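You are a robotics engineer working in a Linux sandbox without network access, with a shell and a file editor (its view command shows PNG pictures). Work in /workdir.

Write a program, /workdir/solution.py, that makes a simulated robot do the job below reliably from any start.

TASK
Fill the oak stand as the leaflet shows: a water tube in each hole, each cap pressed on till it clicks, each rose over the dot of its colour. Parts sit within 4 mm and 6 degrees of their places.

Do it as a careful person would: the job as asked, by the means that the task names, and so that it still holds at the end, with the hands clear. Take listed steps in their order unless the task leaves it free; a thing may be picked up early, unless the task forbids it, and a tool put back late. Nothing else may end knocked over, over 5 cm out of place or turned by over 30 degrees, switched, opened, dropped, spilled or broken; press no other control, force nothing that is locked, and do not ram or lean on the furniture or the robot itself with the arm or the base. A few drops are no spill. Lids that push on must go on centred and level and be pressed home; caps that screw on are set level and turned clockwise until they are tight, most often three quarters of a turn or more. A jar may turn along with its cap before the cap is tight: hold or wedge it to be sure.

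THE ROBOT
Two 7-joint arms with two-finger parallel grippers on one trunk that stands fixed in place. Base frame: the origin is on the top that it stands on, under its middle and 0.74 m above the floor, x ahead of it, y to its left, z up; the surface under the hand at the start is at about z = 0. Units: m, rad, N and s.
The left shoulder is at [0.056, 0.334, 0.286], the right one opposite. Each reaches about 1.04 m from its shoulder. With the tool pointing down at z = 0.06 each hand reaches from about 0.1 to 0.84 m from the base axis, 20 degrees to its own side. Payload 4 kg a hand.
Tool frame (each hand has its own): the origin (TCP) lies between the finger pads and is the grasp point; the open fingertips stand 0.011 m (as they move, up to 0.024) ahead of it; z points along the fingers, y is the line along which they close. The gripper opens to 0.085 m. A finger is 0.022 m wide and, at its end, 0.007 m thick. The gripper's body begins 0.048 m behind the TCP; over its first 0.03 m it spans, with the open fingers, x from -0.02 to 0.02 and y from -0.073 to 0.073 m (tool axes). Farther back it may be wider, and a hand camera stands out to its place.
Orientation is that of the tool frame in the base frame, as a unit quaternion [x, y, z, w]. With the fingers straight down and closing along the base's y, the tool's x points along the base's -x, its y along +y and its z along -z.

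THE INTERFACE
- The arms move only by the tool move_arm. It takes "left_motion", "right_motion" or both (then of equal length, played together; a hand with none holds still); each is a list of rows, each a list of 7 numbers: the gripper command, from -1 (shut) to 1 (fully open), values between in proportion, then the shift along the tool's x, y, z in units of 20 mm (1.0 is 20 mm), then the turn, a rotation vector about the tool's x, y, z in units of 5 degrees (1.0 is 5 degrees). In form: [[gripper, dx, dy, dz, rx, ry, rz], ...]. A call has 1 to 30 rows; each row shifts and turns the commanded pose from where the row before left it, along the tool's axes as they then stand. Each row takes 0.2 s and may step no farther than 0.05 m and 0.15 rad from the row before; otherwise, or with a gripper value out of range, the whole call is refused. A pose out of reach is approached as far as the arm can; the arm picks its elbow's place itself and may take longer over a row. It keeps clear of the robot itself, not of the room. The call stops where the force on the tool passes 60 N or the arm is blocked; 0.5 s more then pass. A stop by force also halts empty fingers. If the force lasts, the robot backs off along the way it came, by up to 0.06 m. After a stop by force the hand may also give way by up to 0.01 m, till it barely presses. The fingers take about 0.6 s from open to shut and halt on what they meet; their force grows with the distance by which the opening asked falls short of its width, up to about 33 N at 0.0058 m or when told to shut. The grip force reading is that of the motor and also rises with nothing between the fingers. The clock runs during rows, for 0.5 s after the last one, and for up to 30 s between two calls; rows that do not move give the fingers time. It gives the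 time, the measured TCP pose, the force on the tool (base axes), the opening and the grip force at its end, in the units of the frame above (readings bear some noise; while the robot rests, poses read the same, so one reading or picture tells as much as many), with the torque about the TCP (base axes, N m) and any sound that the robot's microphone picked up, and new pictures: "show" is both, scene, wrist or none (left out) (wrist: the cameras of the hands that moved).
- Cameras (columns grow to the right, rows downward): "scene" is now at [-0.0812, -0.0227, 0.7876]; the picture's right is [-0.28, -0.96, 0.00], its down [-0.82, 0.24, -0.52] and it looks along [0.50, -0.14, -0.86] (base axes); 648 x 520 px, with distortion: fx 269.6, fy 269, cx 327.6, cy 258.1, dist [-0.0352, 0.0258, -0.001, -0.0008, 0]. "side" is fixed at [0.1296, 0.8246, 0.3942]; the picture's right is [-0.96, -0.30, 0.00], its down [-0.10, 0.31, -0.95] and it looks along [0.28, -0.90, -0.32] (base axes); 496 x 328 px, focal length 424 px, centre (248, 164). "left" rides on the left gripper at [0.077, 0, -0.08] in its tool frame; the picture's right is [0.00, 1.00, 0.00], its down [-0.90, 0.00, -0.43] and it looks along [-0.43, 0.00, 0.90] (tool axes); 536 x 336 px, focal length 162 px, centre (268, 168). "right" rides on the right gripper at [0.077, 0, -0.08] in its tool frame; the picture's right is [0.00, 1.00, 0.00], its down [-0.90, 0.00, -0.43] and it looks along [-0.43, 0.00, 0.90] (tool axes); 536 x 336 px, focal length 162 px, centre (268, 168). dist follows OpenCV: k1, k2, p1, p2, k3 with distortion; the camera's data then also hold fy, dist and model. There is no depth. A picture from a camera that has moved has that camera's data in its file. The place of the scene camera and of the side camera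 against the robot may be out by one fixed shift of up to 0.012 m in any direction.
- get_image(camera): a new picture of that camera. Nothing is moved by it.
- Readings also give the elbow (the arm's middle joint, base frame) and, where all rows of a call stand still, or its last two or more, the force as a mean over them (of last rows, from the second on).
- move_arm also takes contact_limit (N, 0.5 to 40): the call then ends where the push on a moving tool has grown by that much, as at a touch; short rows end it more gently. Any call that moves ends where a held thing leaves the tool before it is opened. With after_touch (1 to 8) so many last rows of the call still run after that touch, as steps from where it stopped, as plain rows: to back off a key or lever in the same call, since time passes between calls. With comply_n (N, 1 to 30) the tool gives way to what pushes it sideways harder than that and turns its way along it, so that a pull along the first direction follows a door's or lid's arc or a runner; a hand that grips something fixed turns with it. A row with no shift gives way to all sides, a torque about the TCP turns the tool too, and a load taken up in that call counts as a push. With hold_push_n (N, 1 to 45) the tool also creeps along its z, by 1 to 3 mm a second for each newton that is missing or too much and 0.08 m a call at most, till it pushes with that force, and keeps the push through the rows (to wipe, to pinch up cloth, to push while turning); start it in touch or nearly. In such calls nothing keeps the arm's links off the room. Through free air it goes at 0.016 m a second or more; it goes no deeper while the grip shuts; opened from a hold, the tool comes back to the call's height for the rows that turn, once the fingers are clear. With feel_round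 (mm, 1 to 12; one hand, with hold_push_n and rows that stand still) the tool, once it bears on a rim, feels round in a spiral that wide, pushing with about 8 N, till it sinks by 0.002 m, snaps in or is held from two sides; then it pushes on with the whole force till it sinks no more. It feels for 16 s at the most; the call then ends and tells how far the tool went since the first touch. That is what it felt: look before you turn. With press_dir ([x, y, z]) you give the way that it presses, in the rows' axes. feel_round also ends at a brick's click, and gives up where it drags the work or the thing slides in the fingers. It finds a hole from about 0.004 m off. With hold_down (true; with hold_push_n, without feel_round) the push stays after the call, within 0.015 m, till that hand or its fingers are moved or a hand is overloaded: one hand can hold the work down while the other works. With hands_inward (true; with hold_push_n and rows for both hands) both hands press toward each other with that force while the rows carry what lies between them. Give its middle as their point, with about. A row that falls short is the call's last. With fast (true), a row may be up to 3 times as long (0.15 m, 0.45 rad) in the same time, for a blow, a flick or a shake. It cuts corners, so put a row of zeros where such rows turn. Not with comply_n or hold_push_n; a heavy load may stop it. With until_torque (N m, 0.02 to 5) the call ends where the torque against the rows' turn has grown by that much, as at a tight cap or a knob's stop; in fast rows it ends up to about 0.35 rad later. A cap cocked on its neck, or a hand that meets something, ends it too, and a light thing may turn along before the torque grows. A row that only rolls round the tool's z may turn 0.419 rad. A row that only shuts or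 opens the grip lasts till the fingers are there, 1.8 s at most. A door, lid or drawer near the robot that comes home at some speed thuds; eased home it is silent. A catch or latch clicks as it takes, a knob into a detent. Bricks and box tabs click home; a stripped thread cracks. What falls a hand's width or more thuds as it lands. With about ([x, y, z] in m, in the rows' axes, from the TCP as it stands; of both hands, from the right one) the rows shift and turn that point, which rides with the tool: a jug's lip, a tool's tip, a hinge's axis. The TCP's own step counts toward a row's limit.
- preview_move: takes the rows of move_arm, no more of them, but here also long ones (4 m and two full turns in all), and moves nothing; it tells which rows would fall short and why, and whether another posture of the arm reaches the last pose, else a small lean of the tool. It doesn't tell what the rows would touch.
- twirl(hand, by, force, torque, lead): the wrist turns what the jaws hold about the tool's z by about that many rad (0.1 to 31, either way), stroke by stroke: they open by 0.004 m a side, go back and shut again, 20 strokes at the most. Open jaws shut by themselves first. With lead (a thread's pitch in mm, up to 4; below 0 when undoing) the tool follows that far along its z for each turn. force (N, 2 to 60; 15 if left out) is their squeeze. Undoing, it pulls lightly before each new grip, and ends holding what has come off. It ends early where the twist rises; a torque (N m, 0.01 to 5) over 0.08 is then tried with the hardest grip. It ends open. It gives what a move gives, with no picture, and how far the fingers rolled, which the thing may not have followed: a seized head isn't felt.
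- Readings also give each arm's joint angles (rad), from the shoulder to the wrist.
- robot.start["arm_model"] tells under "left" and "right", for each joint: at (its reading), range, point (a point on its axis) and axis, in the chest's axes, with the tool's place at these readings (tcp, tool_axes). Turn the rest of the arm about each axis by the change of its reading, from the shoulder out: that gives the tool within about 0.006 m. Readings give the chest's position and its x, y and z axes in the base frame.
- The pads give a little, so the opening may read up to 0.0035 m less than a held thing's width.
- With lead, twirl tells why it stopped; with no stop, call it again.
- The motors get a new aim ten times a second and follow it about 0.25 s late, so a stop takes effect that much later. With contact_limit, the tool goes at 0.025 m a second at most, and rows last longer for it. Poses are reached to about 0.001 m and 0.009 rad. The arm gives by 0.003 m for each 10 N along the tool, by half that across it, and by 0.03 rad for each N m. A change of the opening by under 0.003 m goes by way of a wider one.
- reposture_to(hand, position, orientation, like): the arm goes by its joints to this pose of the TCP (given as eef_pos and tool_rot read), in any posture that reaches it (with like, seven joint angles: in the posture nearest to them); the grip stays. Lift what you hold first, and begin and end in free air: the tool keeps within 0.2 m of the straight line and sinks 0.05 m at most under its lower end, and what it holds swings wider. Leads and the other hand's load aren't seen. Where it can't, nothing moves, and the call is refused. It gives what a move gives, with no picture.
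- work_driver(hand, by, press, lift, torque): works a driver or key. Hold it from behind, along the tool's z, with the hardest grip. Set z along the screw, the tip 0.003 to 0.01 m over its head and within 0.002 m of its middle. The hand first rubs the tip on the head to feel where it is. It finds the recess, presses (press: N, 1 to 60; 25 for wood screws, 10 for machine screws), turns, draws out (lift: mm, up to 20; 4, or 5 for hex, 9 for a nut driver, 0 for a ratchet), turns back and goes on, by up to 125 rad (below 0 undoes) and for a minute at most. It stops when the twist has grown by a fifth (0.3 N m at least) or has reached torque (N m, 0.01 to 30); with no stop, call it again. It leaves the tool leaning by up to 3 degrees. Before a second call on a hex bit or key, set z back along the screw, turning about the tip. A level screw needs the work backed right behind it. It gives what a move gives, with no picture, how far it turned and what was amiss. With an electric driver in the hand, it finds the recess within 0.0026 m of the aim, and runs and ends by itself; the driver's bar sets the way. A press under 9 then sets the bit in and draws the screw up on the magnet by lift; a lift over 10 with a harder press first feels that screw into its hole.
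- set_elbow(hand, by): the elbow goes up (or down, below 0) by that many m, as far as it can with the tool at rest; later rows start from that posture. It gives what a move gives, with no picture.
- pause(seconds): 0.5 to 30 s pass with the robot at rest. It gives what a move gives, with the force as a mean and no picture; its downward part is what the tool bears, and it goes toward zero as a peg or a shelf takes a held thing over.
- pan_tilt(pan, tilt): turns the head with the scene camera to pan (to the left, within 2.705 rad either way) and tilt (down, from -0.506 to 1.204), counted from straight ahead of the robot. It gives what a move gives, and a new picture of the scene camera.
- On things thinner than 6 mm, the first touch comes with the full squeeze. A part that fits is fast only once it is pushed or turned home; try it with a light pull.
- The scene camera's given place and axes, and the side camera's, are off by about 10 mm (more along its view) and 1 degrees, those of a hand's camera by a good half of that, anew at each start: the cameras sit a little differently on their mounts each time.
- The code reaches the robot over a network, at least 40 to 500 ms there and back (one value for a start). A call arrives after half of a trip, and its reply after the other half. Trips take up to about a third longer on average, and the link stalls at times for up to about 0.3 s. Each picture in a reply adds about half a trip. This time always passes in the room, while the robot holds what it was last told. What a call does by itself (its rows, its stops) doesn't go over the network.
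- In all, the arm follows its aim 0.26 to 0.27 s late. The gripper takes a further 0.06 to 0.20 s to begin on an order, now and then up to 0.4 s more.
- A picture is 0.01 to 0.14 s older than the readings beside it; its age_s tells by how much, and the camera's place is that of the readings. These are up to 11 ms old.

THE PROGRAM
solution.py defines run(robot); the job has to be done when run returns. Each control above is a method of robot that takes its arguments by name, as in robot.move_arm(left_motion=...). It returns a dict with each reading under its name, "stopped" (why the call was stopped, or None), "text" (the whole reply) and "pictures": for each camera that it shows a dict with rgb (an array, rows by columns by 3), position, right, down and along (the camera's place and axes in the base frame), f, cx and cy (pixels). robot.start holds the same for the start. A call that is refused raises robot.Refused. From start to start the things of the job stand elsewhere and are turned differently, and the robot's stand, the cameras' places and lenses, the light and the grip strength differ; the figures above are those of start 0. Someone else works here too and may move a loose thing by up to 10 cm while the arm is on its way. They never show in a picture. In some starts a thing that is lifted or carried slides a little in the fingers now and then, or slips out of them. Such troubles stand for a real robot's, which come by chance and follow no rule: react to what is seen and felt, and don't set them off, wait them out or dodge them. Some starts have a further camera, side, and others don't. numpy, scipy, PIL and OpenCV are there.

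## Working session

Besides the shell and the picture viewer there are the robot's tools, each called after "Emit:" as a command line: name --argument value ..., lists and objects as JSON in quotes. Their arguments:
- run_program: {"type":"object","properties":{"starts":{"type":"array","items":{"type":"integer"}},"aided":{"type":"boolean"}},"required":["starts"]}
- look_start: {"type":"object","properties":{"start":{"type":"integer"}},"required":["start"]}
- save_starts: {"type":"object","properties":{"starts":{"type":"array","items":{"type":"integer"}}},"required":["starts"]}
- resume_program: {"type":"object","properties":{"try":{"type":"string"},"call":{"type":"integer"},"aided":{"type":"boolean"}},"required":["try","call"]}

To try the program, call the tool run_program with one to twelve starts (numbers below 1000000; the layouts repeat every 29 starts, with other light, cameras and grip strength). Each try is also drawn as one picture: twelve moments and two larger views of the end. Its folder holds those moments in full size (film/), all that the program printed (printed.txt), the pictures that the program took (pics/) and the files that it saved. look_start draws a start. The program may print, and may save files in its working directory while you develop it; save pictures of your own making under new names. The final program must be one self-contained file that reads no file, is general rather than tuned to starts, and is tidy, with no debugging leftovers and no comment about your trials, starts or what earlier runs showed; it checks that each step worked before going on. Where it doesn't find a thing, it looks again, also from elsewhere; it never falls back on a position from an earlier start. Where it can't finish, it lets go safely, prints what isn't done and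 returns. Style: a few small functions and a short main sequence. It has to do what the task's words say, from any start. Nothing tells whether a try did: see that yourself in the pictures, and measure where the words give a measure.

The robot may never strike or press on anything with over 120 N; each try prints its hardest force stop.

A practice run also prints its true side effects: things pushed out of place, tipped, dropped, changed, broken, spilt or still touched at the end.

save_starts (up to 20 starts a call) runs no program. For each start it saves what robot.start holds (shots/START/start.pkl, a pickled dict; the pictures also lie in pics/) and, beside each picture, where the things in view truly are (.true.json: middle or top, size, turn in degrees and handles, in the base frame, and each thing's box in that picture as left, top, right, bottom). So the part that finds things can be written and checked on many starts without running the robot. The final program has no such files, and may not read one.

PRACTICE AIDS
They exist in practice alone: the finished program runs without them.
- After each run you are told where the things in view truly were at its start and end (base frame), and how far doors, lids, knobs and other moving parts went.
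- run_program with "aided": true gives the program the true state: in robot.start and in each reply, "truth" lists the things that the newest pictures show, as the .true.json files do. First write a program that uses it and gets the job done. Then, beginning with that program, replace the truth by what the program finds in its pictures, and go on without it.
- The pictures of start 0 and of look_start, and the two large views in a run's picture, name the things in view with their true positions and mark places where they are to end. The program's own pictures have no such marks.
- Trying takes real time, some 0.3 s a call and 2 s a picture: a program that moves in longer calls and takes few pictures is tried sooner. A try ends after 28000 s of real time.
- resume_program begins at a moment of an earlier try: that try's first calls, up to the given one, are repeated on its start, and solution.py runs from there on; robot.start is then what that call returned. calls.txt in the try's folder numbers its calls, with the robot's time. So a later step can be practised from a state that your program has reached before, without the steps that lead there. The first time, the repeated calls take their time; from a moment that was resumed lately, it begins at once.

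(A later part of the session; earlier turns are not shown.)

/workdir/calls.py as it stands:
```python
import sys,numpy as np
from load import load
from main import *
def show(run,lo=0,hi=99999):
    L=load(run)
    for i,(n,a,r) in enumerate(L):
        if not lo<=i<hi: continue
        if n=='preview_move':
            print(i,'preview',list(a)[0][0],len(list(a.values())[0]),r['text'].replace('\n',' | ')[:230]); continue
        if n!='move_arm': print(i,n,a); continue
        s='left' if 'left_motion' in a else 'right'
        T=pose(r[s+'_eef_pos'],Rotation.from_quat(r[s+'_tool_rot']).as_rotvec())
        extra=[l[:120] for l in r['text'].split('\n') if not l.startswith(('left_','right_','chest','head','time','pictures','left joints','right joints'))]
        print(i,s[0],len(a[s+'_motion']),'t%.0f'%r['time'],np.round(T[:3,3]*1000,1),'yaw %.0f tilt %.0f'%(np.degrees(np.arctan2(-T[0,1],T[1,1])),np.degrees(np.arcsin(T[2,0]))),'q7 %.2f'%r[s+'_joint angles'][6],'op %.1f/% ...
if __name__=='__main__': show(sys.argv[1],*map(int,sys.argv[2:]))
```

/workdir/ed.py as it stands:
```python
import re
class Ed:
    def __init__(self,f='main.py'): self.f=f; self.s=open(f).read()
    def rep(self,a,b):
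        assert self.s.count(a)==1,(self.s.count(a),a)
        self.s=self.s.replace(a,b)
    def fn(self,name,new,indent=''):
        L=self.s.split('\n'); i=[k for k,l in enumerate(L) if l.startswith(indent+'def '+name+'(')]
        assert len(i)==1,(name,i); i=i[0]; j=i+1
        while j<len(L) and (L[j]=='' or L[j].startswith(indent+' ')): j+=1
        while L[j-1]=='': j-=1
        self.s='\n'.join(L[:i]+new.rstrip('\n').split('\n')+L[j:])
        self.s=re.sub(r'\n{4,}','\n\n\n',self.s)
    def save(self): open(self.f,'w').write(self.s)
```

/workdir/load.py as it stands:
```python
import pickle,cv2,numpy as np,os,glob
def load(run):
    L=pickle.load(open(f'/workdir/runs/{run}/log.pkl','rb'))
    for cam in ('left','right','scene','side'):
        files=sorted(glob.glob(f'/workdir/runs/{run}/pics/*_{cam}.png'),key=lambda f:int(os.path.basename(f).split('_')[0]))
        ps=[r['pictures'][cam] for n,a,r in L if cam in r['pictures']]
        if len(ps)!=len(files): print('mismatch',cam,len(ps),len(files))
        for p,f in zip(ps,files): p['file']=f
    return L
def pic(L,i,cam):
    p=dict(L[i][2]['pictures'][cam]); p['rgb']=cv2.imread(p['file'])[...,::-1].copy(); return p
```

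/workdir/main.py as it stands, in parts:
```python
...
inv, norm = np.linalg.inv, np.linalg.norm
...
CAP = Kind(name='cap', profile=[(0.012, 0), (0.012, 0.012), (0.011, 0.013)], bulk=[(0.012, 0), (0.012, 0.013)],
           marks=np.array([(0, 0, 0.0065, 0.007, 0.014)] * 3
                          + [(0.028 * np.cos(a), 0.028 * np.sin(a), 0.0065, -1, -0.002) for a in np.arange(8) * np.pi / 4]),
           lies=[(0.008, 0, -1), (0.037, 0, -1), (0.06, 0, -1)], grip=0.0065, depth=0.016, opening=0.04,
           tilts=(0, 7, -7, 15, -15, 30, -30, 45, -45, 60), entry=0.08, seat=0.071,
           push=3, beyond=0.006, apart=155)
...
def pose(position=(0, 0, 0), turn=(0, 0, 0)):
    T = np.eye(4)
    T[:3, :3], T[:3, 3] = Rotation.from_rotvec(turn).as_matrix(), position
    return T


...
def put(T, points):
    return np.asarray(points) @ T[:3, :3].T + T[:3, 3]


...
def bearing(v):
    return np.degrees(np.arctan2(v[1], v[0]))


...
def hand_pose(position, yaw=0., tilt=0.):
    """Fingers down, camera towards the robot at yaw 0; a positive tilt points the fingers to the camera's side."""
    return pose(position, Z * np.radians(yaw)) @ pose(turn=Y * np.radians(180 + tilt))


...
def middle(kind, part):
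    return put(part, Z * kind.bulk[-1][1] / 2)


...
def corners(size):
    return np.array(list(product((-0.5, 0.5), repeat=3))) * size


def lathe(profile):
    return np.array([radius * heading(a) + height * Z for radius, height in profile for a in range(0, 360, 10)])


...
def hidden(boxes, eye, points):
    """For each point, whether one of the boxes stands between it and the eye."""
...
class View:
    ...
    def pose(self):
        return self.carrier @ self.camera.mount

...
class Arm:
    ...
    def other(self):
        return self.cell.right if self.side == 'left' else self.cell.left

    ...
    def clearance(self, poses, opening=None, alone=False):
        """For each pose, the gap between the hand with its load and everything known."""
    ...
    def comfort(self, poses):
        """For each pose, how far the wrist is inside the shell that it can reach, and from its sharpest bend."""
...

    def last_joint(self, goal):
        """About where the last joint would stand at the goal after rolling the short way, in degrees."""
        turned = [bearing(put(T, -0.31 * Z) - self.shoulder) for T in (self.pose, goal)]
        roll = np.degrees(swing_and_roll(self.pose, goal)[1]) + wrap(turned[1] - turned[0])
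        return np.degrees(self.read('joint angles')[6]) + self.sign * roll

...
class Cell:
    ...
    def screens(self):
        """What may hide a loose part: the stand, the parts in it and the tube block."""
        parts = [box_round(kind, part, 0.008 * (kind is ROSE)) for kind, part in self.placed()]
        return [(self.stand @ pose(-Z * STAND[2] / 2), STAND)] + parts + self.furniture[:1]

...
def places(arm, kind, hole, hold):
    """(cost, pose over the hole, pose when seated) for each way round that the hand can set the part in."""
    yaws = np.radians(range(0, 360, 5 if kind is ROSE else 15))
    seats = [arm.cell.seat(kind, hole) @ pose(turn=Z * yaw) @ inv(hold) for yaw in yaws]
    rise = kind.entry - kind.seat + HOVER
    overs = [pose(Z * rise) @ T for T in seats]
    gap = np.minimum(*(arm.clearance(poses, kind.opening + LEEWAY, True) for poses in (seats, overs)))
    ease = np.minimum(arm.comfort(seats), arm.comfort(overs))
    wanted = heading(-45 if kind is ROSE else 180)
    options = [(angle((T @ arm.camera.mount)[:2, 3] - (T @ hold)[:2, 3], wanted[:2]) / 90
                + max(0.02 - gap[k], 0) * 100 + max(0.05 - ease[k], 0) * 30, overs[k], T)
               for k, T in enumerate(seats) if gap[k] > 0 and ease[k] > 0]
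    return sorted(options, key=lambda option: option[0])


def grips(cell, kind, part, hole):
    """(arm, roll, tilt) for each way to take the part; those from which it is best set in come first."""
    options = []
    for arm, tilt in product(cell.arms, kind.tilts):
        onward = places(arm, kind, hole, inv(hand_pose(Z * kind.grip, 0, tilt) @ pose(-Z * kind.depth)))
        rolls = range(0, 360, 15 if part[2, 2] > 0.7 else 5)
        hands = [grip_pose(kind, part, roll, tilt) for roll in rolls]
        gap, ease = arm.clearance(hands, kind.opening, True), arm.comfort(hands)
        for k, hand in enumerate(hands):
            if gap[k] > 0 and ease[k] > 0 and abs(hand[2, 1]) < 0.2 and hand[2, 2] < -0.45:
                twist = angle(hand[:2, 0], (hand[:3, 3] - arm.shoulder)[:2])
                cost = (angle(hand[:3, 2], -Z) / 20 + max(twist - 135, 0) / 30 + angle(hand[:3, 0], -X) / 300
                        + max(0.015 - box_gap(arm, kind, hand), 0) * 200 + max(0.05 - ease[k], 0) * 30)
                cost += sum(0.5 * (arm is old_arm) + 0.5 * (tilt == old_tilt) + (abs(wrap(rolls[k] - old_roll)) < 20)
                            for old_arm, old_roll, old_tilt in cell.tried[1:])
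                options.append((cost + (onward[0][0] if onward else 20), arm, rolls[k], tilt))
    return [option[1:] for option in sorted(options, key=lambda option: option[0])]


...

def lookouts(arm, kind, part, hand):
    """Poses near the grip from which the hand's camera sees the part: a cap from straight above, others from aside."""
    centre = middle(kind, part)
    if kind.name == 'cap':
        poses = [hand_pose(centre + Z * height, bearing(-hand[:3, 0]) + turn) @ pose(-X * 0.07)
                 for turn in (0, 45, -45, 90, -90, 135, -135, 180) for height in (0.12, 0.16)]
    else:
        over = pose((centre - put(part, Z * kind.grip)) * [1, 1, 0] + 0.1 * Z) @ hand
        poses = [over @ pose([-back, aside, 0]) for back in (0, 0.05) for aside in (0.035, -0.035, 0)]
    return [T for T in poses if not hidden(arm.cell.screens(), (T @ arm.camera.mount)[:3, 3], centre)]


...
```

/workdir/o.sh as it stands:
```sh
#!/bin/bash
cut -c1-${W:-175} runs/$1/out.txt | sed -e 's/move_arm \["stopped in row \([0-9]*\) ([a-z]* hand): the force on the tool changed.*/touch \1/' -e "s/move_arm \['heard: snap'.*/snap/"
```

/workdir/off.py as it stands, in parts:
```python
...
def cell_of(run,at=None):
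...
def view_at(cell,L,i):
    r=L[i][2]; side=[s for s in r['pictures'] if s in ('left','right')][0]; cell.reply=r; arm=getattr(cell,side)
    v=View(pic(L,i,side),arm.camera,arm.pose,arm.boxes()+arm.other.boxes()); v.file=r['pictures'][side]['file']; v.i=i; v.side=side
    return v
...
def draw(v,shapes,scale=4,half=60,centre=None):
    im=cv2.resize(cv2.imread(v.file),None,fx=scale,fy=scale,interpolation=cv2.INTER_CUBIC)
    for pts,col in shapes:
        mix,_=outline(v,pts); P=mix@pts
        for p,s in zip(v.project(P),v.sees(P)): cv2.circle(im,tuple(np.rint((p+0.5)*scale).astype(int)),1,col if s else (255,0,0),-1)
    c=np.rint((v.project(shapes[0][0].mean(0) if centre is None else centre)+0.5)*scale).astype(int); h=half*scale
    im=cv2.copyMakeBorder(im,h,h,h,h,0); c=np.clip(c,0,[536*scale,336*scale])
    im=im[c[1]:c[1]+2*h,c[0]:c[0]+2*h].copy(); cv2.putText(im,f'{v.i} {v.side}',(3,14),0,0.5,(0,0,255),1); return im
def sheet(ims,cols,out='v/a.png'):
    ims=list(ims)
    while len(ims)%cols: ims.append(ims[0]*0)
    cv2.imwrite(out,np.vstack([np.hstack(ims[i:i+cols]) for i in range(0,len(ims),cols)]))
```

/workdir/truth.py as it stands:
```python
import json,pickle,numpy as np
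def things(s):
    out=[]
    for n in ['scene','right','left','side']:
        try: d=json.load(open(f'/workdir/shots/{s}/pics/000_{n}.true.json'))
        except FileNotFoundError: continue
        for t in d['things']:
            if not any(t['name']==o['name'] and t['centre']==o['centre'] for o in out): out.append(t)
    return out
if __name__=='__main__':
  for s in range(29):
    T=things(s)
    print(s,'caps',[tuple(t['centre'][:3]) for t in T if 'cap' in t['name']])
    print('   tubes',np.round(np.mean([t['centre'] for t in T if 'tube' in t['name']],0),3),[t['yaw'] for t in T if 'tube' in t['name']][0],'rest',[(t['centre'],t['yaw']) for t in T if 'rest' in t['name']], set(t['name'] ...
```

```bash
cd /workdir && ./s.sh 038_start9 038_start26 038_start8 038_start3
```

```text
== 038_start9
62 CALIB [0.   0.   0.94 1.   1.   0.98 0.77 0.98 1.   1.   1.   1.   0.41 1.   0.99 1.   1.   0.68] [(array([0.6, 1.3, 3.1]), array([ 0.27, -0.14,  0.75])), (array([-1.5
178 PICK tube 4 right (0, 30)
182   measure tube [220.5 180.9   2.4] lean 0.0@0 moved [ 0.5 -0.6 -2.6] turned 0.0 [1. 1.] err [ 0.5 -0.1 -2.6] true tilt 0
287 PICK cap 2 left (0, 7)
304   measure cap [ 163.9 -128.9  136.5] lean 3.1@154 moved [-0.6  0.1 -0.5] turned 1.6 [0.46 0.98] err [-0.4  1.2 -0. ] true tilt 3
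352 PICK cap 4 left (0, 0)
360 SETBACK the cap did not get to the stand
365   set_down [339.7  -9.3   4.6] lean 0.0@-0
374   is_seated False err [ -1.  -71.7  -0.5] true tilt 0
374 RECOUNT [2, 2, 2, 2, 1]
400 PICK cap 4 left (0, 0)
401   measure cap [339.2  -8.9   1.5] lean 0.0@0 moved [-0.8 -1.4  0. ] turned 0.0 [1.] err [ 0.2  0.1 -3. ] true tilt 0
411 SETBACK the cap did not get to the stand
416   set_down [340.3 -11.7   4.4] lean 0.1@0
425   is_seated False err [ -1.  -71.7  -0.5] true tilt 0
425 RECOUNT [2, 2, 2, 2, 1]
449 PICK cap 4 right (315, 30)
450   measure cap [340.  -11.4   1.5] lean 0.0@0 moved [-0.   3.6  0. ] turned 0.0 [1.] err [-0.   0.6 -3. ] true tilt 0
453   measure cap [339.8 -11.4   9.2] lean 0.0@0 moved [-0.2  0.   7.7] turned 0.0 [1. 1.] err [-0.2  0.6  4.7] true tilt 0
463   measure tube [ 165.1 -274.4   10.4] lean 0.6@-82 moved [ 0.1 -0.9 -1.6] turned 0.6 [0.43 1.  ] err [ 0.1 -0.8 -1.6] true tilt 0
476 PICK rose 0 right (355, -90)
485   picked 42.5 14.2
508 PICK rose 1 right (0, -90)
518   picked 40.3 15.2
530   is_seated True err [-1.  -0.7 -4. ] true tilt 0
574 PICK rose 3 right (350, -90)
591   measure rose [ 138.5 -173.9  144. ] lean 12.4@-46 moved [2.7 0.5 0.3] turned 12.2 [0.81 0.97] err [-0.3  0.4  0.7] true tilt 12
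611 PICK rose 4 right (0, -90)
631   is_seated True err [-6.  -1.7 -1. ] true tilt 1
638   is_seated True err [-4.   1.3 -1. ] true tilt 1
['606 STATE [3, 3, 3, 3, 2] t=1250 cpu 80']
== 038_start26
64 CALIB [0.   0.   1.   1.   0.98 1.   0.98 1.   1.   1.   1.   1.   1.   1.   1.   1.   1.   0.97] [(array([-1.9, -0.2, -3. ]), array([ 0.1 ,  0.47, -0.65])), (array([-
297 PICK cap 2 left (0, 0)
298   measure cap [351.5 -75.1   1.5] lean 0.0@0 moved [1.5 2.4 0. ] turned 0.0 [1.] err [ 0.5 -0.1 -3. ] true tilt 0
325 PICK cap 3 left (0, -7)
339   measure cap [ 167.8 -251.7  136.8] lean 1.6@-10 moved [ 0.9 -0.4  0.9] turned 1.5 [0.48 0.99] err [-0.  -0.8  1.3] true tilt 4
359 PICK cap 4 right (300, 30)
363   measure cap [ 315.4 -152.9    7.3] lean 0.0@0 moved [-0.1  0.2  5.8] turned 0.0 [1. 1.] err [-0.6  0.1  6.8] true tilt 0
373   measure cap [ 165.4 -323.2  134.2] lean 10.1@6 moved [ 0.7  0.4 -4. ] turned 10.1 [0.75 0.63] err [ 0.6 -0.1  1.6] true tilt 2
373   measure tube [ 164.6 -324.    12. ] lean 1.9@54 moved [-0.2  0.5  0. ] turned 1.9 [0.46 0.95] err [0.4 0.1 0. ] true tilt 0
377   measure tube [ 164.7 -324.3   12.8] lean 1.0@56 moved [-0.3 -0.1  0.8] turned 1.0 [0.42 1.  ] err [ 0.1 -0.7  0.8] true tilt 0
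394 PICK rose 0 right (0, -90)
403   picked 42.4 15.1
410   measure rose [165.5 -34.8 140.2] lean 1.3@42 moved [-0.1 -2.8 -1.3] turned 1.2 [0.41 1.  ] err [ 0.1  0.7 -0.8] true tilt 1
420   is_seated False err [-0.1  3.1 -4. ] true tilt 1
444 PICK rose 1 right (5, -90)
459   measure rose [ 167.8 -106.6  146.1] lean 0.8@-148 moved [-0.1  1.8  1.1] turned 1.0 [0.44 1.  ] err [-1.3 -1.2  0.1] true tilt 1
490 PICK rose 2 right (0, -90)
500   picked 39.1 11.9
506   measure rose [ 165.8 -182.   140.8] lean 1.2@-156 moved [-0.8  1.  -0.2] turned 1.5 [0.49 1.  ] err [-2.  -1.8 -0.2] true tilt 1
510   measure rose [ 165.8 -182.1  140.8] lean 1.1@-157 moved [-0.9  0.8 -0.1] turned 1.4 [0.49 1.  ] err [-1.8 -1.8 -0.2] true tilt 1
516   is_seated True err [-1.9 -2.9 -4. ] true tilt 0
527 PICK rose 3 right (350, -75)
548   is_seated True err [-0.9 -0.9 -4. ] true tilt 0
560 PICK rose 4 right (0, -90)
575   measure rose [ 173.4 -320.9  145.2] lean 3.0@-139 moved [-1.9 -0.5  1.9] turned 3.0 [0.59 1.  ] err [-5.2 -0.1  0. ] true tilt 3
578   measure rose [ 165.2 -324.   140.2] lean 0.3@-1 moved [-0.1 -0.3 -0.2] turned 0.2 [0.63 1.  ] err [-5.3  0.   0.2] true tilt 0
584   is_seated True err [-3.8  0.1 -2. ] true tilt 1
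['555 STATE [3, 3, 3, 3, 2] t=984 cpu 37']
== 038_start8
63 CALIB [0.   0.   1.   1.   1.   1.   0.91 1.   1.   0.98 1.   0.99 1.   1.   1.   1.   1.   0.6 ] [(array([ 1.9, -0.8,  5.1]), array([-0.39, -0.64,  0.36])), (array([ 
201 PICK tube 4 left (0, 30)
250 SETBACK the cap cannot be reached
272 SETBACK the cap cannot be reached
294 PICK cap 0 right (15, -7)
325 SETBACK the cap cannot be reached
349 SETBACK the cap cannot be reached
371 PICK cap 1 right (0, 0)
375   measure cap [324.  245.1   1.4] lean 0.0@0 moved [ 0.  -0.  -0.1] turned 0.0 [1. 0.] err [-14.   55.1   0.9] true tilt 0
375 SETBACK the cap is not where it was seen
385   is_seated False err [  0.  -72.8  -0.5] true tilt 0
385 RECOUNT [2, 1, 1, 1, 1]
409 PICK cap 1 right (0, 0)
435 SETBACK the cap cannot be reached
458 SETBACK the cap cannot be reached
480 PICK cap 2 right (345, 0)
506 SETBACK the cap cannot be reached
529 SETBACK the cap cannot be reached
['527 STATE [2, 2, 2, 1, 1] t=1002 cpu 205']
== 038_start3
64 CALIB [0.   0.   1.   1.   0.   1.   0.92 0.95 1.   1.   1.   1.   0.73 1.   1.   0.99 1.   1.  ] [(array([ 5. ,  5.3, 10.3]), array([ 0.43, -0.71, -0.12])), (array([ 
227 PICK cap 0 right (255, 15)
244   measure tube [265.1 113.2  11.5] lean 1.5@30 moved [ 0.6 -0.6 -0.5] turned 1.5 [0.46 1.  ] err [-0.  -0.3 -0.5] true tilt 0
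312 PICK cap 3 right (0, -7)
326   measure tube [ 259.8 -103.6   11.5] lean 3.6@16 moved [-3.8 -1.3 -0.5] turned 3.6 [1. 1.] err [-2.7 -1.  -0.6] true tilt 0
440 PICK rose 2 right (0, -90)
461   is_seated True err [-3.1 -1.  -4. ] true tilt 0
482 PICK rose 3 right (355, -90)
509   is_seated True err [-2.2  4.  -2. ] true tilt 3
513 PICK rose 4 right (0, -90)
535   is_seated True err [-5.2  2.  -3. ] true tilt 1
['509 STATE [3, 3, 3, 3, 2] t=782 cpu 36']
```

```bash
cd /workdir && cat offs.py; ./o.sh 038_start9 | sed -n '/^352 /,/^366 /p'; python3 calls.py 038_start9 352 362 | cut -c1-400
```

```text
_mouth = mouth_of
RND = np.random.default_rng(1)
def mouth_of(cell, kind, hole, views):
    off = 0.0028 * heading(RND.uniform(0, 360)); say('  offset', mm(off))
    return pose(off) @ _mouth(cell, kind, hole, views)
352 PICK cap 4 left (0, 0) [ 332.5 -142.5    1.5] lean 0.0@0 t=715
353   measure cap [ 336.8 -142.5    1.5] lean 0.0@0 moved [ 4.3 -0.   0. ] turned 0.0 [1.] err [-0.2  0.5  1. ] true tilt 0
356   measure cap [ 336.8 -142.7    1.2] lean 0.0@0 moved [-0.  -0.2 -0.3] turned 0.0 [1. 1.] err [-0.2  0.3  0.7] true tilt 0
356   hollow 1.06
360   picked 23.5 41.9
360 SETBACK the cap did not get to the stand
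363     . touch 9
365   set_down [339.7  -9.3   4.6] lean 0.0@-0
367   watch True left 30 wanted [35] dist 160.5 tilt 30 [ 0.6  1.4 -1.3  0.9  0.7  1.3  2.8]
373   watch True right -30 wanted [-35] dist 162.0 tilt 30 [ 0.1  0.6  0.1  2.1 -0.4  1.  -1.8]
374   measure tube [ 164.6 -274.3   12.7] lean 1.8@21 moved [ 0.2 -0.4  0.7] turned 1.8 [0.97] err [0.8 0.2 0.7] true tilt 0
374   seated tube [1.9 0.3 0.7] [0.97] err [0.8 0.2 0.7] true tilt 0
374   is_seated True err [-0.   0.3  0. ] true tilt 0
374   seated cap [ 0. -0.  0.] [0.] err [ -1.  -71.7  -0.5] true tilt 0
374   seated cap [-0.  0.  0.] [0.] err [ -1.  -71.7  -0.5] true tilt 0
374   is_seated False err [ -1.  -71.7  -0.5] true tilt 0
374 RECOUNT [2, 2, 2, 2, 1]
396 STOCK 6 r[304, -231, 26]1/0.01 r[277, -379, 26]4/0.08 r[291, -312, 26]3/0.01 r[264, -454, 26]0/0.24 r[249, -526, 26]2/0.09 c[340, -8, 8]
396 STATE [2, 2, 2, 2, 1] t=801 cpu 50
400 PICK cap 4 left (0, 0) [340.   -7.5   1.5] lean 0.0@0 t=833
401   measure cap [339.2  -8.9   1.5] lean 0.0@0 moved [-0.8 -1.4  0. ] turned 0.0 [1.] err [ 0.2  0.1 -3. ] true tilt 0
404   measure cap [339.1  -9.1   5.3] lean 0.0@0 moved [-0.  -0.2  3.8] turned 0.0 [1.   0.93] err [ 0.1 -0.1  0.8] true tilt 0
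404   hollow 1.08
408   picked 23.0 42.2
411 SETBACK the cap did not get to the stand
414     . touch 9
416   set_down [340.3 -11.7   4.4] lean 0.1@0
418   watch True left 31 wanted [35] dist 158.4 tilt 30 [ 0.6  1.4 -1.3  0.9  0.8  1.3  2.8]
424   watch True right -30 wanted [-35] dist 159.2 tilt 30 [ 0.   0.6  0.1  2.1 -0.3  1.  -1.8]
425   measure tube [ 165.2 -274.6   12.7] lean 1.0@50 moved [ 0.4 -0.6  0.7] turned 1.0 [0.9] err [ 0.6 -0.   0.7] true tilt 0
425   seated tube [1.1 0.2 0.7] [0.9] err [ 0.6 -0.   0.7] true tilt 0
425   is_seated True err [-0.   0.3  0. ] true tilt 0
425   seated cap [0. 0. 0.] [0.] err [ -1.  -71.7  -0.5] true tilt 0
425   seated cap [-0.  0.  0.] [0.] err [ -1.  -71.7  -0.5] true tilt 0
425   is_seated False err [ -1.  -71.7  -0.5] true tilt 0
425 RECOUNT [2, 2, 2, 2, 1]
447 STOCK 6 r[291, -312, 26]3/0.00 r[261, -454, 26]0/0.22 r[277, -379, 26]4/0.09 r[300, -231, 26]1/0.04 r[249, -527, 26]2/0.06 c[340, -15, 8]
447 STATE [2, 2, 2, 2, 1] t=921 cpu 73
449 PICK cap 4 right (315, 30) [340.  -15.    1.5] lean 0.0@0 t=947
450   measure cap [340.  -11.4   1.5] lean 0.0@0 moved [-0.   3.6  0. ] turned 0.0 [1.] err [-0.   0.6 -3. ] true tilt 0
453   measure cap [339.8 -11.4   9.2] lean 0.0@0 moved [-0.2  0.   7.7] turned 0.0 [1. 1.] err [-0.2  0.6  4.7] true tilt 0
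453   hollow 0.99
457   picked 22.6 41.9
459   carried [ 174.4 -275.   165.7] cam 180 22.6 41.3 [-0.4  0.3 -0.8  2.3  0.   1.1  2.7]
461   watch True left 30 wanted [-326.  -16.] dist 190.7 tilt 45 [ 0.3  1.  -0.9  1.6 -0.1  0.9  0.1]
463   measure cap [ 166.9 -274.7  133.2] lean 2.2@-67 moved [ 0.8 -0.6 -4.8] turned 1.8 [0.59 0.9 ] err [-0.  -1.   0.7] true tilt 1
463   measure tube [ 165.1 -274.4   10.4] lean 0.6@-82 moved [ 0.1 -0.9 -1.6] turned 0.6 [0.43 1.  ] err [ 0.1 -0.8 -1.6] true tilt 0
463   seated tube [ 0.2 -1.5 -1.6] [0.43 1.  ] err [ 0.1 -0.8 -1.6] true tilt 0
467     . snap
467   push True foot [ 0.4 -0.  -8.2] F [-0.3, -0.7, 0.5]
472   seated cap [ 0.6 -1.2 -0. ] [0.91] err [-0.4  0.1 -0.5] true tilt 0
472   is_seated True err [-1.   1.3 -0.5] true tilt 0
472 STATE [2, 2, 2, 2, 2] t=986 cpu 75
476 PICK rose 0 right (355, -90) [ 168.7 -434.6   32.1] lean 93.5@-12 t=995
477   measure rose [ 166.9 -435.8   32.1] lean 93.5@-11 moved [-0.  -0.8 -1.5] turned 0.8 [0.89] err [-1.1 -0.2 -0.7] true tilt 93
480   measure rose [ 166.5 -435.7   32.2] lean 93.5@-11 moved [-0.   0.5 -0.4] turned 0.5 [0.75 0.78] err [-1.3  0.8 -0.6] true tilt 93
484   closed 38.7 42.5 14.3
485   picked 42.5 14.2
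488   carried [171.    2.9 309.9] cam 67 42.5 14.6 [ 0.1  0.7 -0.3  2.2 -1.1  1.5 -0.3]
490   watch True left 46 wanted [-134.   46.] dist 185.8 tilt 30 [-0.5  0.3 -0.9  2.3 -0.3  0.9  0.7]
492   measure rose [164.   12.5 143.1] lean 0.6@-91 moved [-1.1 -0.7  0.9] turned 0.3 [0.88 1.  ] err [ 0.  -0.4  0.1] true tilt 1
496   push True foot [ -0.5   0.3 -79.9] F [0.2, 0.3, 0.5]
497   seated rose [-0.6  0.1 -0. ] [0.96] err [-0.6  0.5 -3. ] true tilt 0
497   is_seated True err [ 0.   0.3 -3. ] true tilt 0
501   seated cap [ 0.1  0.  -0.2] [0.92 0.79] err [ 0.1  0.4 -0.7] true tilt 0
504   seated rose [0. 0. 0.] [0.] err [ 1.   0.3 -2. ] true tilt 1
504   seated rose [-0.6  0.2 -0. ] [0.92] err [ 0.4  0.5 -2. ] true tilt 1
504   is_seated True err [ 1.   0.3 -2. ] true tilt 1
504 STATE [3, 2, 2, 2, 2] t=1046 cpu 76
508 PICK rose 1 right (0, -90) [ 205.2 -224.    32.1] lean 93.5@-4 t=1058
509   measure rose [ 209.6 -219.7   31.8] lean 93.5@-7 moved [-0.   1.7  4. ] turned 3.3 [0.91] err [-0.4  0.2  0. ] true tilt 94
512   measure rose [ 209.9 -219.9   31.8] lean 93.5@-7 moved [0.  0.2 0.3] turned 0.5 [0.87 1.  ] err [ 0.1  0.8 -0. ] true tilt 94
514     . touch 6
517   closed 36.4 40.3 14.8
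518   picked 40.3 15.2
520   carried [176.6 -68.6 306.7] cam -101 40.1 14.7 [ 0.2  0.7  0.2  2.3 -1.   1.8 -0.1]
522   watch True left 45 wanted [-138.   42.] dist 190.4 tilt 30 [ 0.3  0.5 -0.4  1.8 -0.4  0.9 -2.8]
524   measure rose [166.7 -57.9 138.7] lean 0.5@147 moved [ 0.3  1.3 -0.1] turned 0.5 [0.79 1.  ] err [-2.  -0.4 -0.3] true tilt 0
529   push True foot [ -0.2   0.8 -78.2] F [-0.6, -0.1, -1.1]
530   seated rose [-0.2 -0.2 -0. ] [0.92] err [-1.2 -0.9 -4. ] true tilt 0
530   is_seated True err [-1.  -0.7 -4. ] true tilt 0
534   seated cap [ 1.   0.1 -0.2] [0.89 0.93] err [ 0.  -0.5 -0.7] true tilt 0
537   seated rose [0. 0. 0.] [0.] err [-3.  -0.7 -1. ] true tilt 1
537   seated rose [ 0.8 -1.  -0. ] [0.8] err [-2.1 -1.7 -1. ] true tilt 1
537   is_seated True err [-3.  -0.7 -1. ] true tilt 1
537 STATE [3, 3, 2, 2, 2] t=1112 cpu 77
541 PICK rose 2 right (0, -90) [ 156.2 -507.1   32.1] lean 93.5@-12 t=1124
542   measure rose [ 152.3 -508.4   32.3] lean 93.5@-10 moved [ 0.  -0.4 -3.5] turned 1.9 [0.82] err [-0.3  3.  -0.5] true tilt 94
545   measure rose [ 152.1 -508.6   32.3] lean 93.5@-10 moved [-0.  -0.1 -0.2] turned 0.1 [0.82 0.85] err [-0.5  2.9 -0.5] true tilt 94
547     . touch 6
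550   closed 36.4 39.6 10.6
551   picked 39.6 10.2
553   carried [ 175.7 -142.6  310.2] cam -133 39.6 10.3 [ 0.   0.7  0.3  2.3 -0.7  1.8  0. ]
555   watch True left 45 wanted [-139.   41.] dist 190.4 tilt 30 [ 0.6  0.6 -0.2  1.7 -0.5  1.  -2.8]
557   measure rose [ 167.4 -130.1  142.8] lean 1.1@-156 moved [0.4 1.2 1.8] turned 1.2 [0.76 1.  ] err [-2.2 -0.8  0.8] true tilt 1
562   push True foot [  0.1  -0.2 -78.5] F [-0.2, -0.7, -0.1]
563   seated rose [ 0.3 -0.7 -0. ] [0.96] err [-1.7 -0.3 -3. ] true tilt 0
563   is_seated True err [-2.   0.3 -3. ] true tilt 0
567   seated cap [-0.2 -0.7 -0. ] [0.88 0.89] err [-0.2 -0.4 -0.5] true tilt 0
570   seated rose [0. 0. 0.] [0.] err [ 0.   0.3 -1. ] true tilt 2
570   seated rose [-0.7  0.4 -0. ] [0.88] err [-0.7  0.8 -1. ] true tilt 2
570   is_seated True err [ 0.   0.3 -1. ] true tilt 2
570 STATE [3, 3, 3, 2, 2] t=1177 cpu 79
574 PICK rose 3 right (350, -90) [ 198.7 -292.1   32.1] lean 93.5@-12 t=1190
575   measure rose [ 195.8 -292.    32.2] lean 93.5@-12 moved [-0.  -0.6 -2.9] turned 0.1 [0.85] err [-0.5 -0.9 -0.6] true tilt 94
578   measure rose [ 196.  -292.    32.2] lean 93.5@-12 moved [-0.   0.3  0.2] turned 0.4 [0.86 0.85] err [-0.2 -0.3 -0.6] true tilt 94
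580     . touch 7
583   closed 36.4 39.8 9.5
584   picked 39.8 11.4
586   carried [ 174.  -214.2  306.7] cam 179 39.8 10.6 [-0.2  0.7  0.4  2.3 -0.5  1.9  0.1]
589   watch True left 45 wanted [-144.   36.] dist 190.5 tilt 30 [ 0.3  0.8 -0.9  1.5  0.1  0.9  2.9]
591   measure rose [ 138.5 -173.9  144. ] lean 12.4@-46 moved [2.7 0.5 0.3] turned 12.2 [0.81 0.97] err [-0.3  0.4  0.7] true tilt 12
594   measure rose [ 165.  -202.5  140.3] lean 0.2@125 moved [ 0.2  0.3 -0.8] turned 0.1 [1.   0.91] err [-1.2  0.7 -0.7] true tilt 0
598   push True foot [  0.4   1.1 -80.5] F [0.5, -0.2, -0.6]
599   seated rose [ 0.2 -0.3 -0. ] [0.8] err [-0.8  0.  -2. ] true tilt 0
599   is_seated True err [-1.   0.3 -2. ] true tilt 0
603   seated cap [ 0.7 -0.5 -0.1] [0.91 0.96] err [-0.3 -0.1 -0.6] true tilt 0
606   seated rose [0. 0. 0.] [0.16] err [-2.   2.3 -1. ] true tilt 2
606   seated rose [ 0.8 -1.5 -0. ] [0.84] err [-1.2  0.8 -1. ] true tilt 2
606   is_seated True err [-2.   2.3 -1. ] true tilt 2
606 STATE [3, 3, 3, 3, 2] t=1250 cpu 80
611 PICK rose 4 right (0, -90) [ 183.1 -365.6   32.1] lean 93.5@-8 t=1266
612   measure rose [ 181.3 -364.6   32.2] lean 93.5@-9 moved [ 0.  -0.2 -1.9] turned 1.0 [0.84] err [-0.   2.5 -2.6] true tilt 93
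615   measure rose [ 181.5 -364.6   32.2] lean 93.5@-9 moved [0.  0.3 0.2] turned 0.3 [0.8  0.92] err [ 0.3  3.  -2.6] true tilt 93
617     . touch 6
620   closed 32.6 35.2 7.5
621   picked 35.2 7.6
623   carried [ 172.2 -287.5  309.2] cam 41 35.2 7.4 [-0.6  0.7  0.4  2.3 -0.4  1.9  0.2]
625   watch True left 15 wanted [-159.   21.] dist 190.5 tilt 30 [ 0.6  0.9 -0.6  1.2 -0.1  1.3  0.3]
627   measure rose [ 172.  -271.9  144. ] lean 2.6@-132 moved [-4.2  1.6  2. ] turned 2.5 [0.59 1.  ] err [-4.8 -1.1  1.9] true tilt 2
630   push True foot [  0.5   1.3 -78.6] F [0.8, 0.1, -0.8]
631   seated rose [-0.3  0.7 -0. ] [0.72] err [-6.3 -1.  -1. ] true tilt 1
631   is_seated True err [-6.  -1.7 -1. ] true tilt 1
635   seated cap [ 0.8 -0.7 -0.6] [0.68 0.59] err [ 2.1 -1.6 -0.9] true tilt 0
638   seated rose [0. 0. 0.] [0.] err [-4.   1.3 -1. ] true tilt 1
638   seated rose [ 0.2 -2.5 -0. ] [0.81] err [-3.8 -1.2 -1. ] true tilt 1
638   is_seated True err [-4.   1.3 -1. ] true tilt 1
352 l 8 t715 [ 403.9 -145.3  128.6] yaw -0 tilt -0 q7 1.74 op 84.9/0.0 F [-0.4, 0.1, 0.3]  
353 l 1 t716 [ 403.6 -145.5  128.8] yaw -0 tilt -0 q7 1.74 op 84.9/0.1 F [-0.5, 0.0, 0.2] ['/402_left'] 
354 preview l 5 every row is in reach
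355 l 5 t719 [ 335.9 -140.8   62.7] yaw -0 tilt 0 q7 1.55 op 40.0/0.0 F [-0.5, -0.2, -0.2]  
356 l 1 t720 [ 335.9 -140.7   63.2] yaw -0 tilt 0 q7 1.55 op 40.0/0.0 F [0.5, -0.6, 0.6] ['/405_left'] 
357 l 1 t722 [ 335.3 -142.9   57. ] yaw -0 tilt 0 q7 1.54 op 40.0/0.0 F [0.0, -0.1, 0.0]  
358 l 6 t724 [ 335.1 -143.6   27.2] yaw -0 tilt 0 q7 1.52 op 40.0/0.1 F [-0.4, -0.8, 0.6]  
359 l 2 t725 [ 335.3 -143.6   27.4] yaw -0 tilt 0 q7 1.52 op 23.5/41.8 F [0.0, -0.1, -0.2]  
360 l 6 t728 [ 335.7 -143.5   87.1] yaw -0 tilt 0 q7 1.57 op 23.5/41.9 F [-0.4, 0.0, 0.4]  
361 preview l 6 every row is in reach
```

```bash
cd /workdir && ./o.sh 038_start8 | sed -n '/^2[2-9][0-9] /p;/^37[0-9] /p'; cat calls.py
```

```text
220   push True foot [  0.7  -0.3 -38.2] F [-0.1, 0.6, 1.5]
225   measure tube [ 114.5 -224.2   12.3] lean 1.2@19 moved [ 0.2 -0.3  0.3] turned 1.2 [0.96] err [-0.6  0.1  0.3] true tilt 0
225   seated tube [1.4 0.1 0.3] [0.96] err [-0.6  0.1  0.3] true tilt 0
225   is_seated True err [-1.2  0.2  0. ] true tilt 0
248 STOCK 6 r[347, -383, 26]0/0.26 r[357, -236, 26]3/0.02 r[362, -155, 26]1/0.11 r[355, -305, 26]4/0.06 r[340, -456, 26]2/0.13 c[283, 182, 8] c[315, 295, 8] c[323, 242, 8] c[8
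248 STATE [1, 1, 1, 1, 1] t=400 cpu 24
250 SETBACK the cap cannot be reached
270 STOCK 6 r[354, -239, 26]3/0.05 r[365, -155, 26]1/0.12 r[347, -308, 26]4/0.04 r[345, -383, 26]0/0.26 r[337, -456, 26]2/0.14 c[280, 182, 8] c[320, 245, 8] c[315, 297, 8] c[8
270 STATE [1, 1, 1, 1, 1] t=441 cpu 47
272 SETBACK the cap cannot be reached
292 STOCK 6 r[337, -456, 26]2/0.16 r[367, -155, 26]1/0.11 r[347, -383, 26]0/0.22 r[357, -239, 26]3/0.06 r[355, -306, 26]4/0.06 c[280, 187, 8] c[313, 302, 8] c[325, 240, 8] c[1
292 STATE [1, 1, 1, 1, 1] t=500 cpu 70
294 PICK cap 0 right (15, -7) [312.5 302.5   1.5] lean 0.0@0 t=526
295   measure cap [316.8 299.7   1.5] lean 0.0@0 moved [ 4.3 -2.8  0. ] turned 0.0 [1.] err [-0.2  0.7  1. ] true tilt 0
298   measure cap [317.  299.5   0.2] lean 0.0@0 moved [ 0.2 -0.2 -1.3] turned 0.0 [1.   0.93] err [ 0.   0.5 -0.3] true tilt 0
298   hollow 1.10
371 PICK cap 1 right (0, 0) [327.5 242.5   1.5] lean 0.0@0 t=691
372   measure cap [323.9 245.1   1.5] lean 0.0@0 moved [-3.6  2.6  0. ] turned 0.0 [1.] err [-0.1  0.1  1. ] true tilt 0
375   measure cap [324.  245.1   1.4] lean 0.0@0 moved [ 0.  -0.  -0.1] turned 0.0 [1. 0.] err [-14.   55.1   0.9] true tilt 0
375 SETBACK the cap is not where it was seen
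379   watch True left 29 wanted [35] dist 160.0 tilt 30 [ 0.5  0.7 -0.2  1.9 -0.5  0.8 -2.4]
import sys,numpy as np
from load import load
from main import *
def show(run,lo=0,hi=99999):
    L=load(run)
    for i,(n,a,r) in enumerate(L):
        if not lo<=i<hi: continue
        if n=='preview_move':
            print(i,'preview',list(a)[0][0],len(list(a.values())[0]),r['text'].replace('\n',' | ')[:230]); continue
        if n!='move_arm': print(i,n,a); continue
        s='left' if 'left_motion' in a else 'right'
        T=pose(r[s+'_eef_pos'],Rotation.from_quat(r[s+'_tool_rot']).as_rotvec())
        extra=[l[:120] for l in r['text'].split('\n') if not l.startswith(('left_','right_','chest','head','time','pictures','left joints','right joints'))]
        print(i,s[0],len(a[s+'_motion']),'t%.0f'%r['time'],np.round(T[:3,3]*1000,1),'yaw %.0f tilt %.0f'%(np.degrees(np.arctan2(-T[0,1],T[1,1])),np.degrees(np.arcsin(T[2,0]))),'q7 %.2f'%r[s+'_joint angles'][6],'op %.1f/%.1f'%(r[s+'_opening']*1000,r[s+'_grip_force']),'F',r[s+'_force'],[p['file'][-13:-4] for p in r['pictures'].values()] or '',extra or '')
if __name__=='__main__': show(sys.argv[1],*map(int,sys.argv[2:]))
```

```bash
cd /workdir && python3 calls.py 038_start9 406 413 | cut -c1-400; python3 calls.py 038_start8 247 252 | cut -c1-400;  python3 calls.py 038_start8 370 377 | cut -c1-400; grep -a "^248 STOCK" runs/038_start8/out.txt; cat load.py; sed -n 1,60p feas.py
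```

```text
406 l 7 t843 [339.7 -10.1  30.7] yaw -0 tilt 0 q7 1.43 op 39.4/0.0 F [0.2, 0.1, -0.3]  
407 l 2 t845 [339.9 -10.1  31. ] yaw -0 tilt 0 q7 1.43 op 23.0/41.4 F [-1.1, 0.7, -0.6]  
408 l 6 t847 [339.9  -9.3  92.1] yaw -0 tilt 0 q7 1.52 op 23.0/42.2 F [0.2, -0.1, 0.0]  
409 preview l 12 left hand would fall short: row 9, 11 (row 9: the arm would meet the other arm; short by 0.015 m and 0.017 rad; no clear posture reaches the last pose from here; it does with the tool turned by [-0.227, 0.14, 0.0] rad about the ba
410 preview l 13 left hand would fall short: row 10, 11, 12, 13 (row 10: the arm would meet the other arm; short by 0.014 m and 0.017 rad; no clear posture reaches the last pose from here; it does with the tool turned by [-0.227, 0.14, 0.0] rad ab
411 preview l 15 left hand would fall short: row 13, 14, 15 (row 13: the arm would meet the other arm; short by 0.028 m and 0.0 rad; no clear posture reaches the last pose from here; it does with the tool turned by [-0.227, 0.14, 0.0] rad about th
412 preview l 4 every row is in reach
247 r 8 t399 [ 144.9 -101.4  241.1] yaw 0 tilt 25 q7 2.25 op 85.3/0.0 F [0.4, -0.7, -0.9]  
248 r 1 t400 [ 145.2 -101.4  241.2] yaw 0 tilt 25 q7 2.25 op 85.3/0.1 F [0.5, -0.3, 0.6] ['287_right'] 
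249 preview r 25 every row is in reach
250 r 25 t410 [ 350.9 -470.5  351.5] yaw 180 tilt 0 q7 0.44 op 85.3/0.1 F [0.4, -0.8, 0.1]  
251 preview l 16 every row is in reach
370 preview r 15 every row is in reach
371 r 11 t691 [394.5 239.3 166.2] yaw 0 tilt -0 q7 1.93 op 85.0/0.1 F [0.0, 0.5, -0.1]  
372 r 1 t692 [394.1 239.5 166.8] yaw 0 tilt -0 q7 1.93 op 85.0/0.0 F [-0.5, -1.0, -0.2] ['419_right'] 
373 preview r 5 every row is in reach
374 r 5 t695 [323.3 246.   64.6] yaw 0 tilt 0 q7 1.75 op 40.4/0.1 F [-0.2, -0.4, -0.3]  
375 r 1 t696 [323.7 245.8  64.7] yaw 0 tilt 0 q7 1.75 op 40.4/0.0 F [0.3, 0.3, 0.5] ['422_right'] 
376 preview r 26 every row is in reach
248 STOCK 6 r[347, -383, 26]0/0.26 r[357, -236, 26]3/0.02 r[362, -155, 26]1/0.11 r[355, -305, 26]4/0.06 r[340, -456, 26]2/0.13 c[283, 182, 8] c[315, 295, 8] c[323, 242, 8] c[8, 137, 8] c[60, 402, 8]
import pickle,cv2,numpy as np,os,glob
def load(run):
    L=pickle.load(open(f'/workdir/runs/{run}/log.pkl','rb'))
    for cam in ('left','right','scene','side'):
        files=sorted(glob.glob(f'/workdir/runs/{run}/pics/*_{cam}.png'),key=lambda f:int(os.path.basename(f).split('_')[0]))
        ps=[r['pictures'][cam] for n,a,r in L if cam in r['pictures']]
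        if len(ps)!=len(files): print('mismatch',cam,len(ps),len(files))
        for p,f in zip(ps,files): p['file']=f
    return L
def pic(L,i,cam):
    p=dict(L[i][2]['pictures'][cam]); p['rgb']=cv2.imread(p['file'])[...,::-1].copy(); return p
from lay import *
import sys
for s in map(int,sys.argv[1:]) if sys.argv[1:] else range(29):
    cell=cell_for(s); out=[]; cell.attempt=0; cell.tried=[]; cell.loose.sort(key=lambda x:-x[1][1,3])
    for step,kind in enumerate(STEPS):
        cell.filled=[step]*5; rest=[x for x in cell.loose if STEPS.index(x[0])>=step]
        for k,it in enumerate([x for x in rest if x[0] is kind]):
            hole=it[2] if kind is ROSE else k
            cell.filled=[step+(h<hole) for h in range(5)]
            cell.loose=[x for x in rest if x is not it]
            g=grips(cell,kind,it[1],hole)
            gap=box_gap(g[0][0],kind,grip_pose(kind,it[1],*g[0][1:])) if g else -1
            on=places(g[0][0],kind,hole,inv(hand_pose(Z*kind.grip,0,g[0][2])@pose(-Z*kind.depth))) if g else []
            if len(g)<4 or gap<0.005 or len(on)<4: out.append(f"{kind.name}{hole} {np.rint(put(it[1],Z*kind.grip)[:2]*1000).astype(int).tolist()} n={len(g)}"+(f" {g[0][0].side[0]}{g[0][1:]} gap {mm(gap)} on {len(on)}" if g else ''))
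        cell.loose=rest
    print(s,np.rint(cell.stand[:2,3]*1000).astype(int),'; '.join(out),flush=True)
```

```bash
cd /workdir && python3 - <<'E'
from off import *
run='038_start8'; L=load(run); cell=cell_of(run,372)
ims=[]
for i in (372,375):
    v=view_at(cell,L,i); T=pose([0.324,0.245,0.001])
    blk=put(cell.furniture[0][0],corners(cell.furniture[0][1]))
    ims.append(draw(v,[(put(T,lathe(CAP.profile)),(0,255,0)),(blk,(0,0,255))],scale=2,half=150))
print(cell.furniture[0])
sheet(ims,2)
E
```

```text
(array([[1.  , 0.  , 0.  , 0.2 ],
       [0.  , 1.  , 0.  , 0.27],
       [0.  , 0.  , 1.  , 0.  ],
       [0.  , 0.  , 0.  , 1.  ]]), (0.11, 0.156, 0.06))
```

View /workdir/v/a.png

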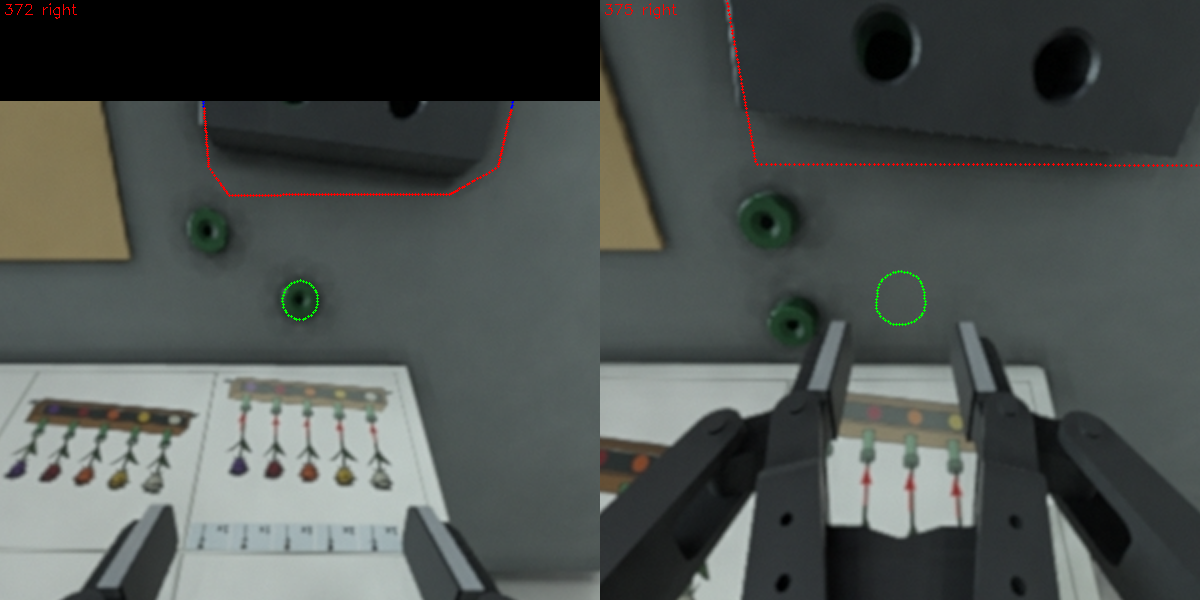

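```bash
cd /workdir && cat > e5.py <<'E'
from ed import Ed
e=Ed()
e.fn('lookouts','''def lookouts(arm, kind, part, hand):
    """Poses near the grip from which the hand's camera sees the part, a cap best from straight above."""
    centre = middle(kind, part)
    over = pose((centre - put(part, Z * kind.grip)) * [1, 1, 0] + 0.1 * Z) @ hand
    poses = [over @ pose([-back, aside, 0]) for back in (0, 0.05) for aside in (0.035, -0.035, 0)]
    if kind.name == 'cap':
        poses[:0] = [hand_pose(centre + Z * height, bearing(-hand[:3, 0]) + turn) @ pose(-X * 0.07)
                     for turn in (0, 45, -45, 90, -90) for height in (0.12, 0.16)]
    poses.append(pose(0.05 * Z) @ hand)
    return [T for T in poses if not hidden(arm.cell.screens(), (T @ arm.camera.mount)[:3, 3], centre)]
''')
e.rep('''    def last_joint(self, goal):''','''    def strain(self, poses):
        """For each pose, a cost for being near the end of the arm's reach or near the other arm's shoulder."""
        apart = norm([(put(T, -0.2 * Z) - self.other.shoulder)[:2] for T in poses], axis=1)
        return np.maximum(0.05 - self.comfort(poses), 0) * 30 + np.maximum(0.22 - apart, 0) * 50

    def last_joint(self, goal):''')
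e.rep('''    ease = np.minimum(arm.comfort(seats), arm.comfort(overs))
''','''    ease, strain = np.minimum(arm.comfort(seats), arm.comfort(overs)), np.maximum(arm.strain(seats), arm.strain(overs))
''')
e.rep('''+ max(0.02 - gap[k], 0) * 100 + max(0.05 - ease[k], 0) * 30, overs[k], T)''','''+ max(0.02 - gap[k], 0) * 100 + strain[k], overs[k], T)''')
e.rep('''        gap, ease = arm.clearance(hands, kind.opening, True), arm.comfort(hands)
''','''        gap, ease, strain = arm.clearance(hands, kind.opening, True), arm.comfort(hands), arm.strain(hands)
''')
e.rep('''* 200 + max(0.05 - ease[k], 0) * 30)''','''* 200 + strain[k])''')
e.save()
E
python3 e5.py && cat lay.py && time python3 feas.py 8 9 26 3 16
```

```text
from off import *
import json
def layout(s):
    st=pickle.load(open(f'shots/{s}/start.pkl','rb'))
    class R: start=st
    cell=Cell(R); p=st['pictures']['scene']; v=View(p,Camera(p))
    T=things(s); sc=[t for t in json.load(open(f'shots/{s}/pics/000_scene.true.json'))['things'] if 'box' in t]
    K=np.array([[p['f'],0,p['cx']],[0,p['fy'],p['cy']],[0,0,1]])
    P=np.array([t['centre'] for t in sc if t['name'] in('pierced cap','water tube')]); B=np.array([np.reshape(t['box'],(2,2)).mean(0) for t in sc if t['name'] in('pierced cap','water tube')])
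    Bu=cv2.undistortPoints(B[:,None].astype(float),K,np.array(p['dist']),P=K)[:,0]-0.5
    g=v.camera.given
    def res(x):
        v.camera.mount=g@pose(x[:3]*0.008,x[3:]*0.015); return np.concatenate([(v.project(P)-Bu).ravel()/0.5,x])
    res(least_squares(res,np.zeros(6),loss='cauchy').x)
    cell.stand,_=spot_stand(v)
    cell.stand,_=fit(corners(STAND)-Z*STAND[2]/2,cell.stand,[v],(0.01,0.01,0,0,0,0.05),(-1e-4,1),channel='wood',reaches=(3,2,2),contrast=12)
    tubes=[t for t in T if 'tube' in t['name'] and 'water' in t['name']]; roses=[t for t in T if 'single' in t['name']]
    c=np.array([t['centre'] for t in tubes]); yaw=tubes[0]['yaw']+90
    cell.furniture=[(pose([*((c[:3].mean(0)+c[3:].mean(0))/2)[:2],0],Z*np.radians(yaw)),(0.11,0.156,0.06))]
    r=[t for t in roses if t['size'][0]==0.057][0]; ry=r['yaw']+90-3
    cell.furniture+=[(pose(np.array([*r['centre'][:2],0])+0.006*heading(ry),Z*np.radians(ry)),(0.18,0.38,0.018))]
    lf=[t for t in T if t['name']=='leaflet']
    if lf:
        edge=pose([*lf[0]['centre'][:2],0],Z*np.radians(lf[0]['yaw']+90))@pose(-X*0.0985)
        cell.furniture+=[(edge@pose(turn=Y*np.radians(22))@pose([0.05,0,0.14]),(0.1,0.43,0.3))]
    cell.loose=[(TUBE,pose(np.array(t['centre'])-0.04*Z),None) for t in tubes]
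    cell.loose+=[(CAP,pose(np.array(t['centre'])-0.0065*Z),None) for t in T if 'cap' in t['name']]
    for t in roses:
        k={0.052:0,0.063:1,0.051:2,0.048:3,0.057:4}[t['size'][0]]
        axis=heading(t['yaw']+90-(0,2,0,0,1)[k])*np.sin(np.radians(93.5))+Z*np.cos(np.radians(93.5))
        c=np.array(t['centre'])+Y*(-0.4,0.8,1.2,-0.2,3.1)[k]/1000; c[2]=0.0263
        cell.loose.append((ROSE,axis_pose(c-axis*0.095,axis),k))
    return dict(stand=cell.stand,furniture=cell.furniture,loose=[(k.name,p,c) for k,p,c in cell.loose])
def cell_for(s):
    st=pickle.load(open(f'shots/{s}/start.pkl','rb')); d=pickle.load(open('lay.pkl','rb'))[s]
    cell=Cell.__new__(Cell); cell.reply=st; cell.arms=cell.left,cell.right=Arm(cell,'left'),Arm(cell,'right')
    cell.stand,cell.furniture,cell.loose,cell.filled=d['stand'],d['furniture'],[(KINDS[k],p,c) for k,p,c in d['loose']],[0]*5
    return cell
if __name__=='__main__':
    D={s:layout(s) for s in range(29)}; pickle.dump(D,open('lay.pkl','wb'))
    for s in (1,8,9,15): print(s,mm(D[s]['stand'][:3,3]),mm(cell_of(f'025_start{s}').stand[:3,3]), mm(D[s]['furniture'][-1][0][:3,3]),mm(cell_of(f'025_start{s}').furniture[-1][0][:3,3]))
8 [108 -78] rose1 [437, -156] n=3 r(10, -75) gap 5.1 on 10
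9 [ 166 -129] cap2 [211, 25] n=20 l(0, 0) gap 2.3 on 24
26 [ 166 -178] 
3 [268 -25] cap4 [219, 104] n=39 r(0, 0) gap 4.9 on 24
16 [ 213 -131] cap3 [170, -144] n=10 l(180, 7) gap 1.0 on 24
real	0m38.995s
user	0m39.060s
sys	0m0.055s
```

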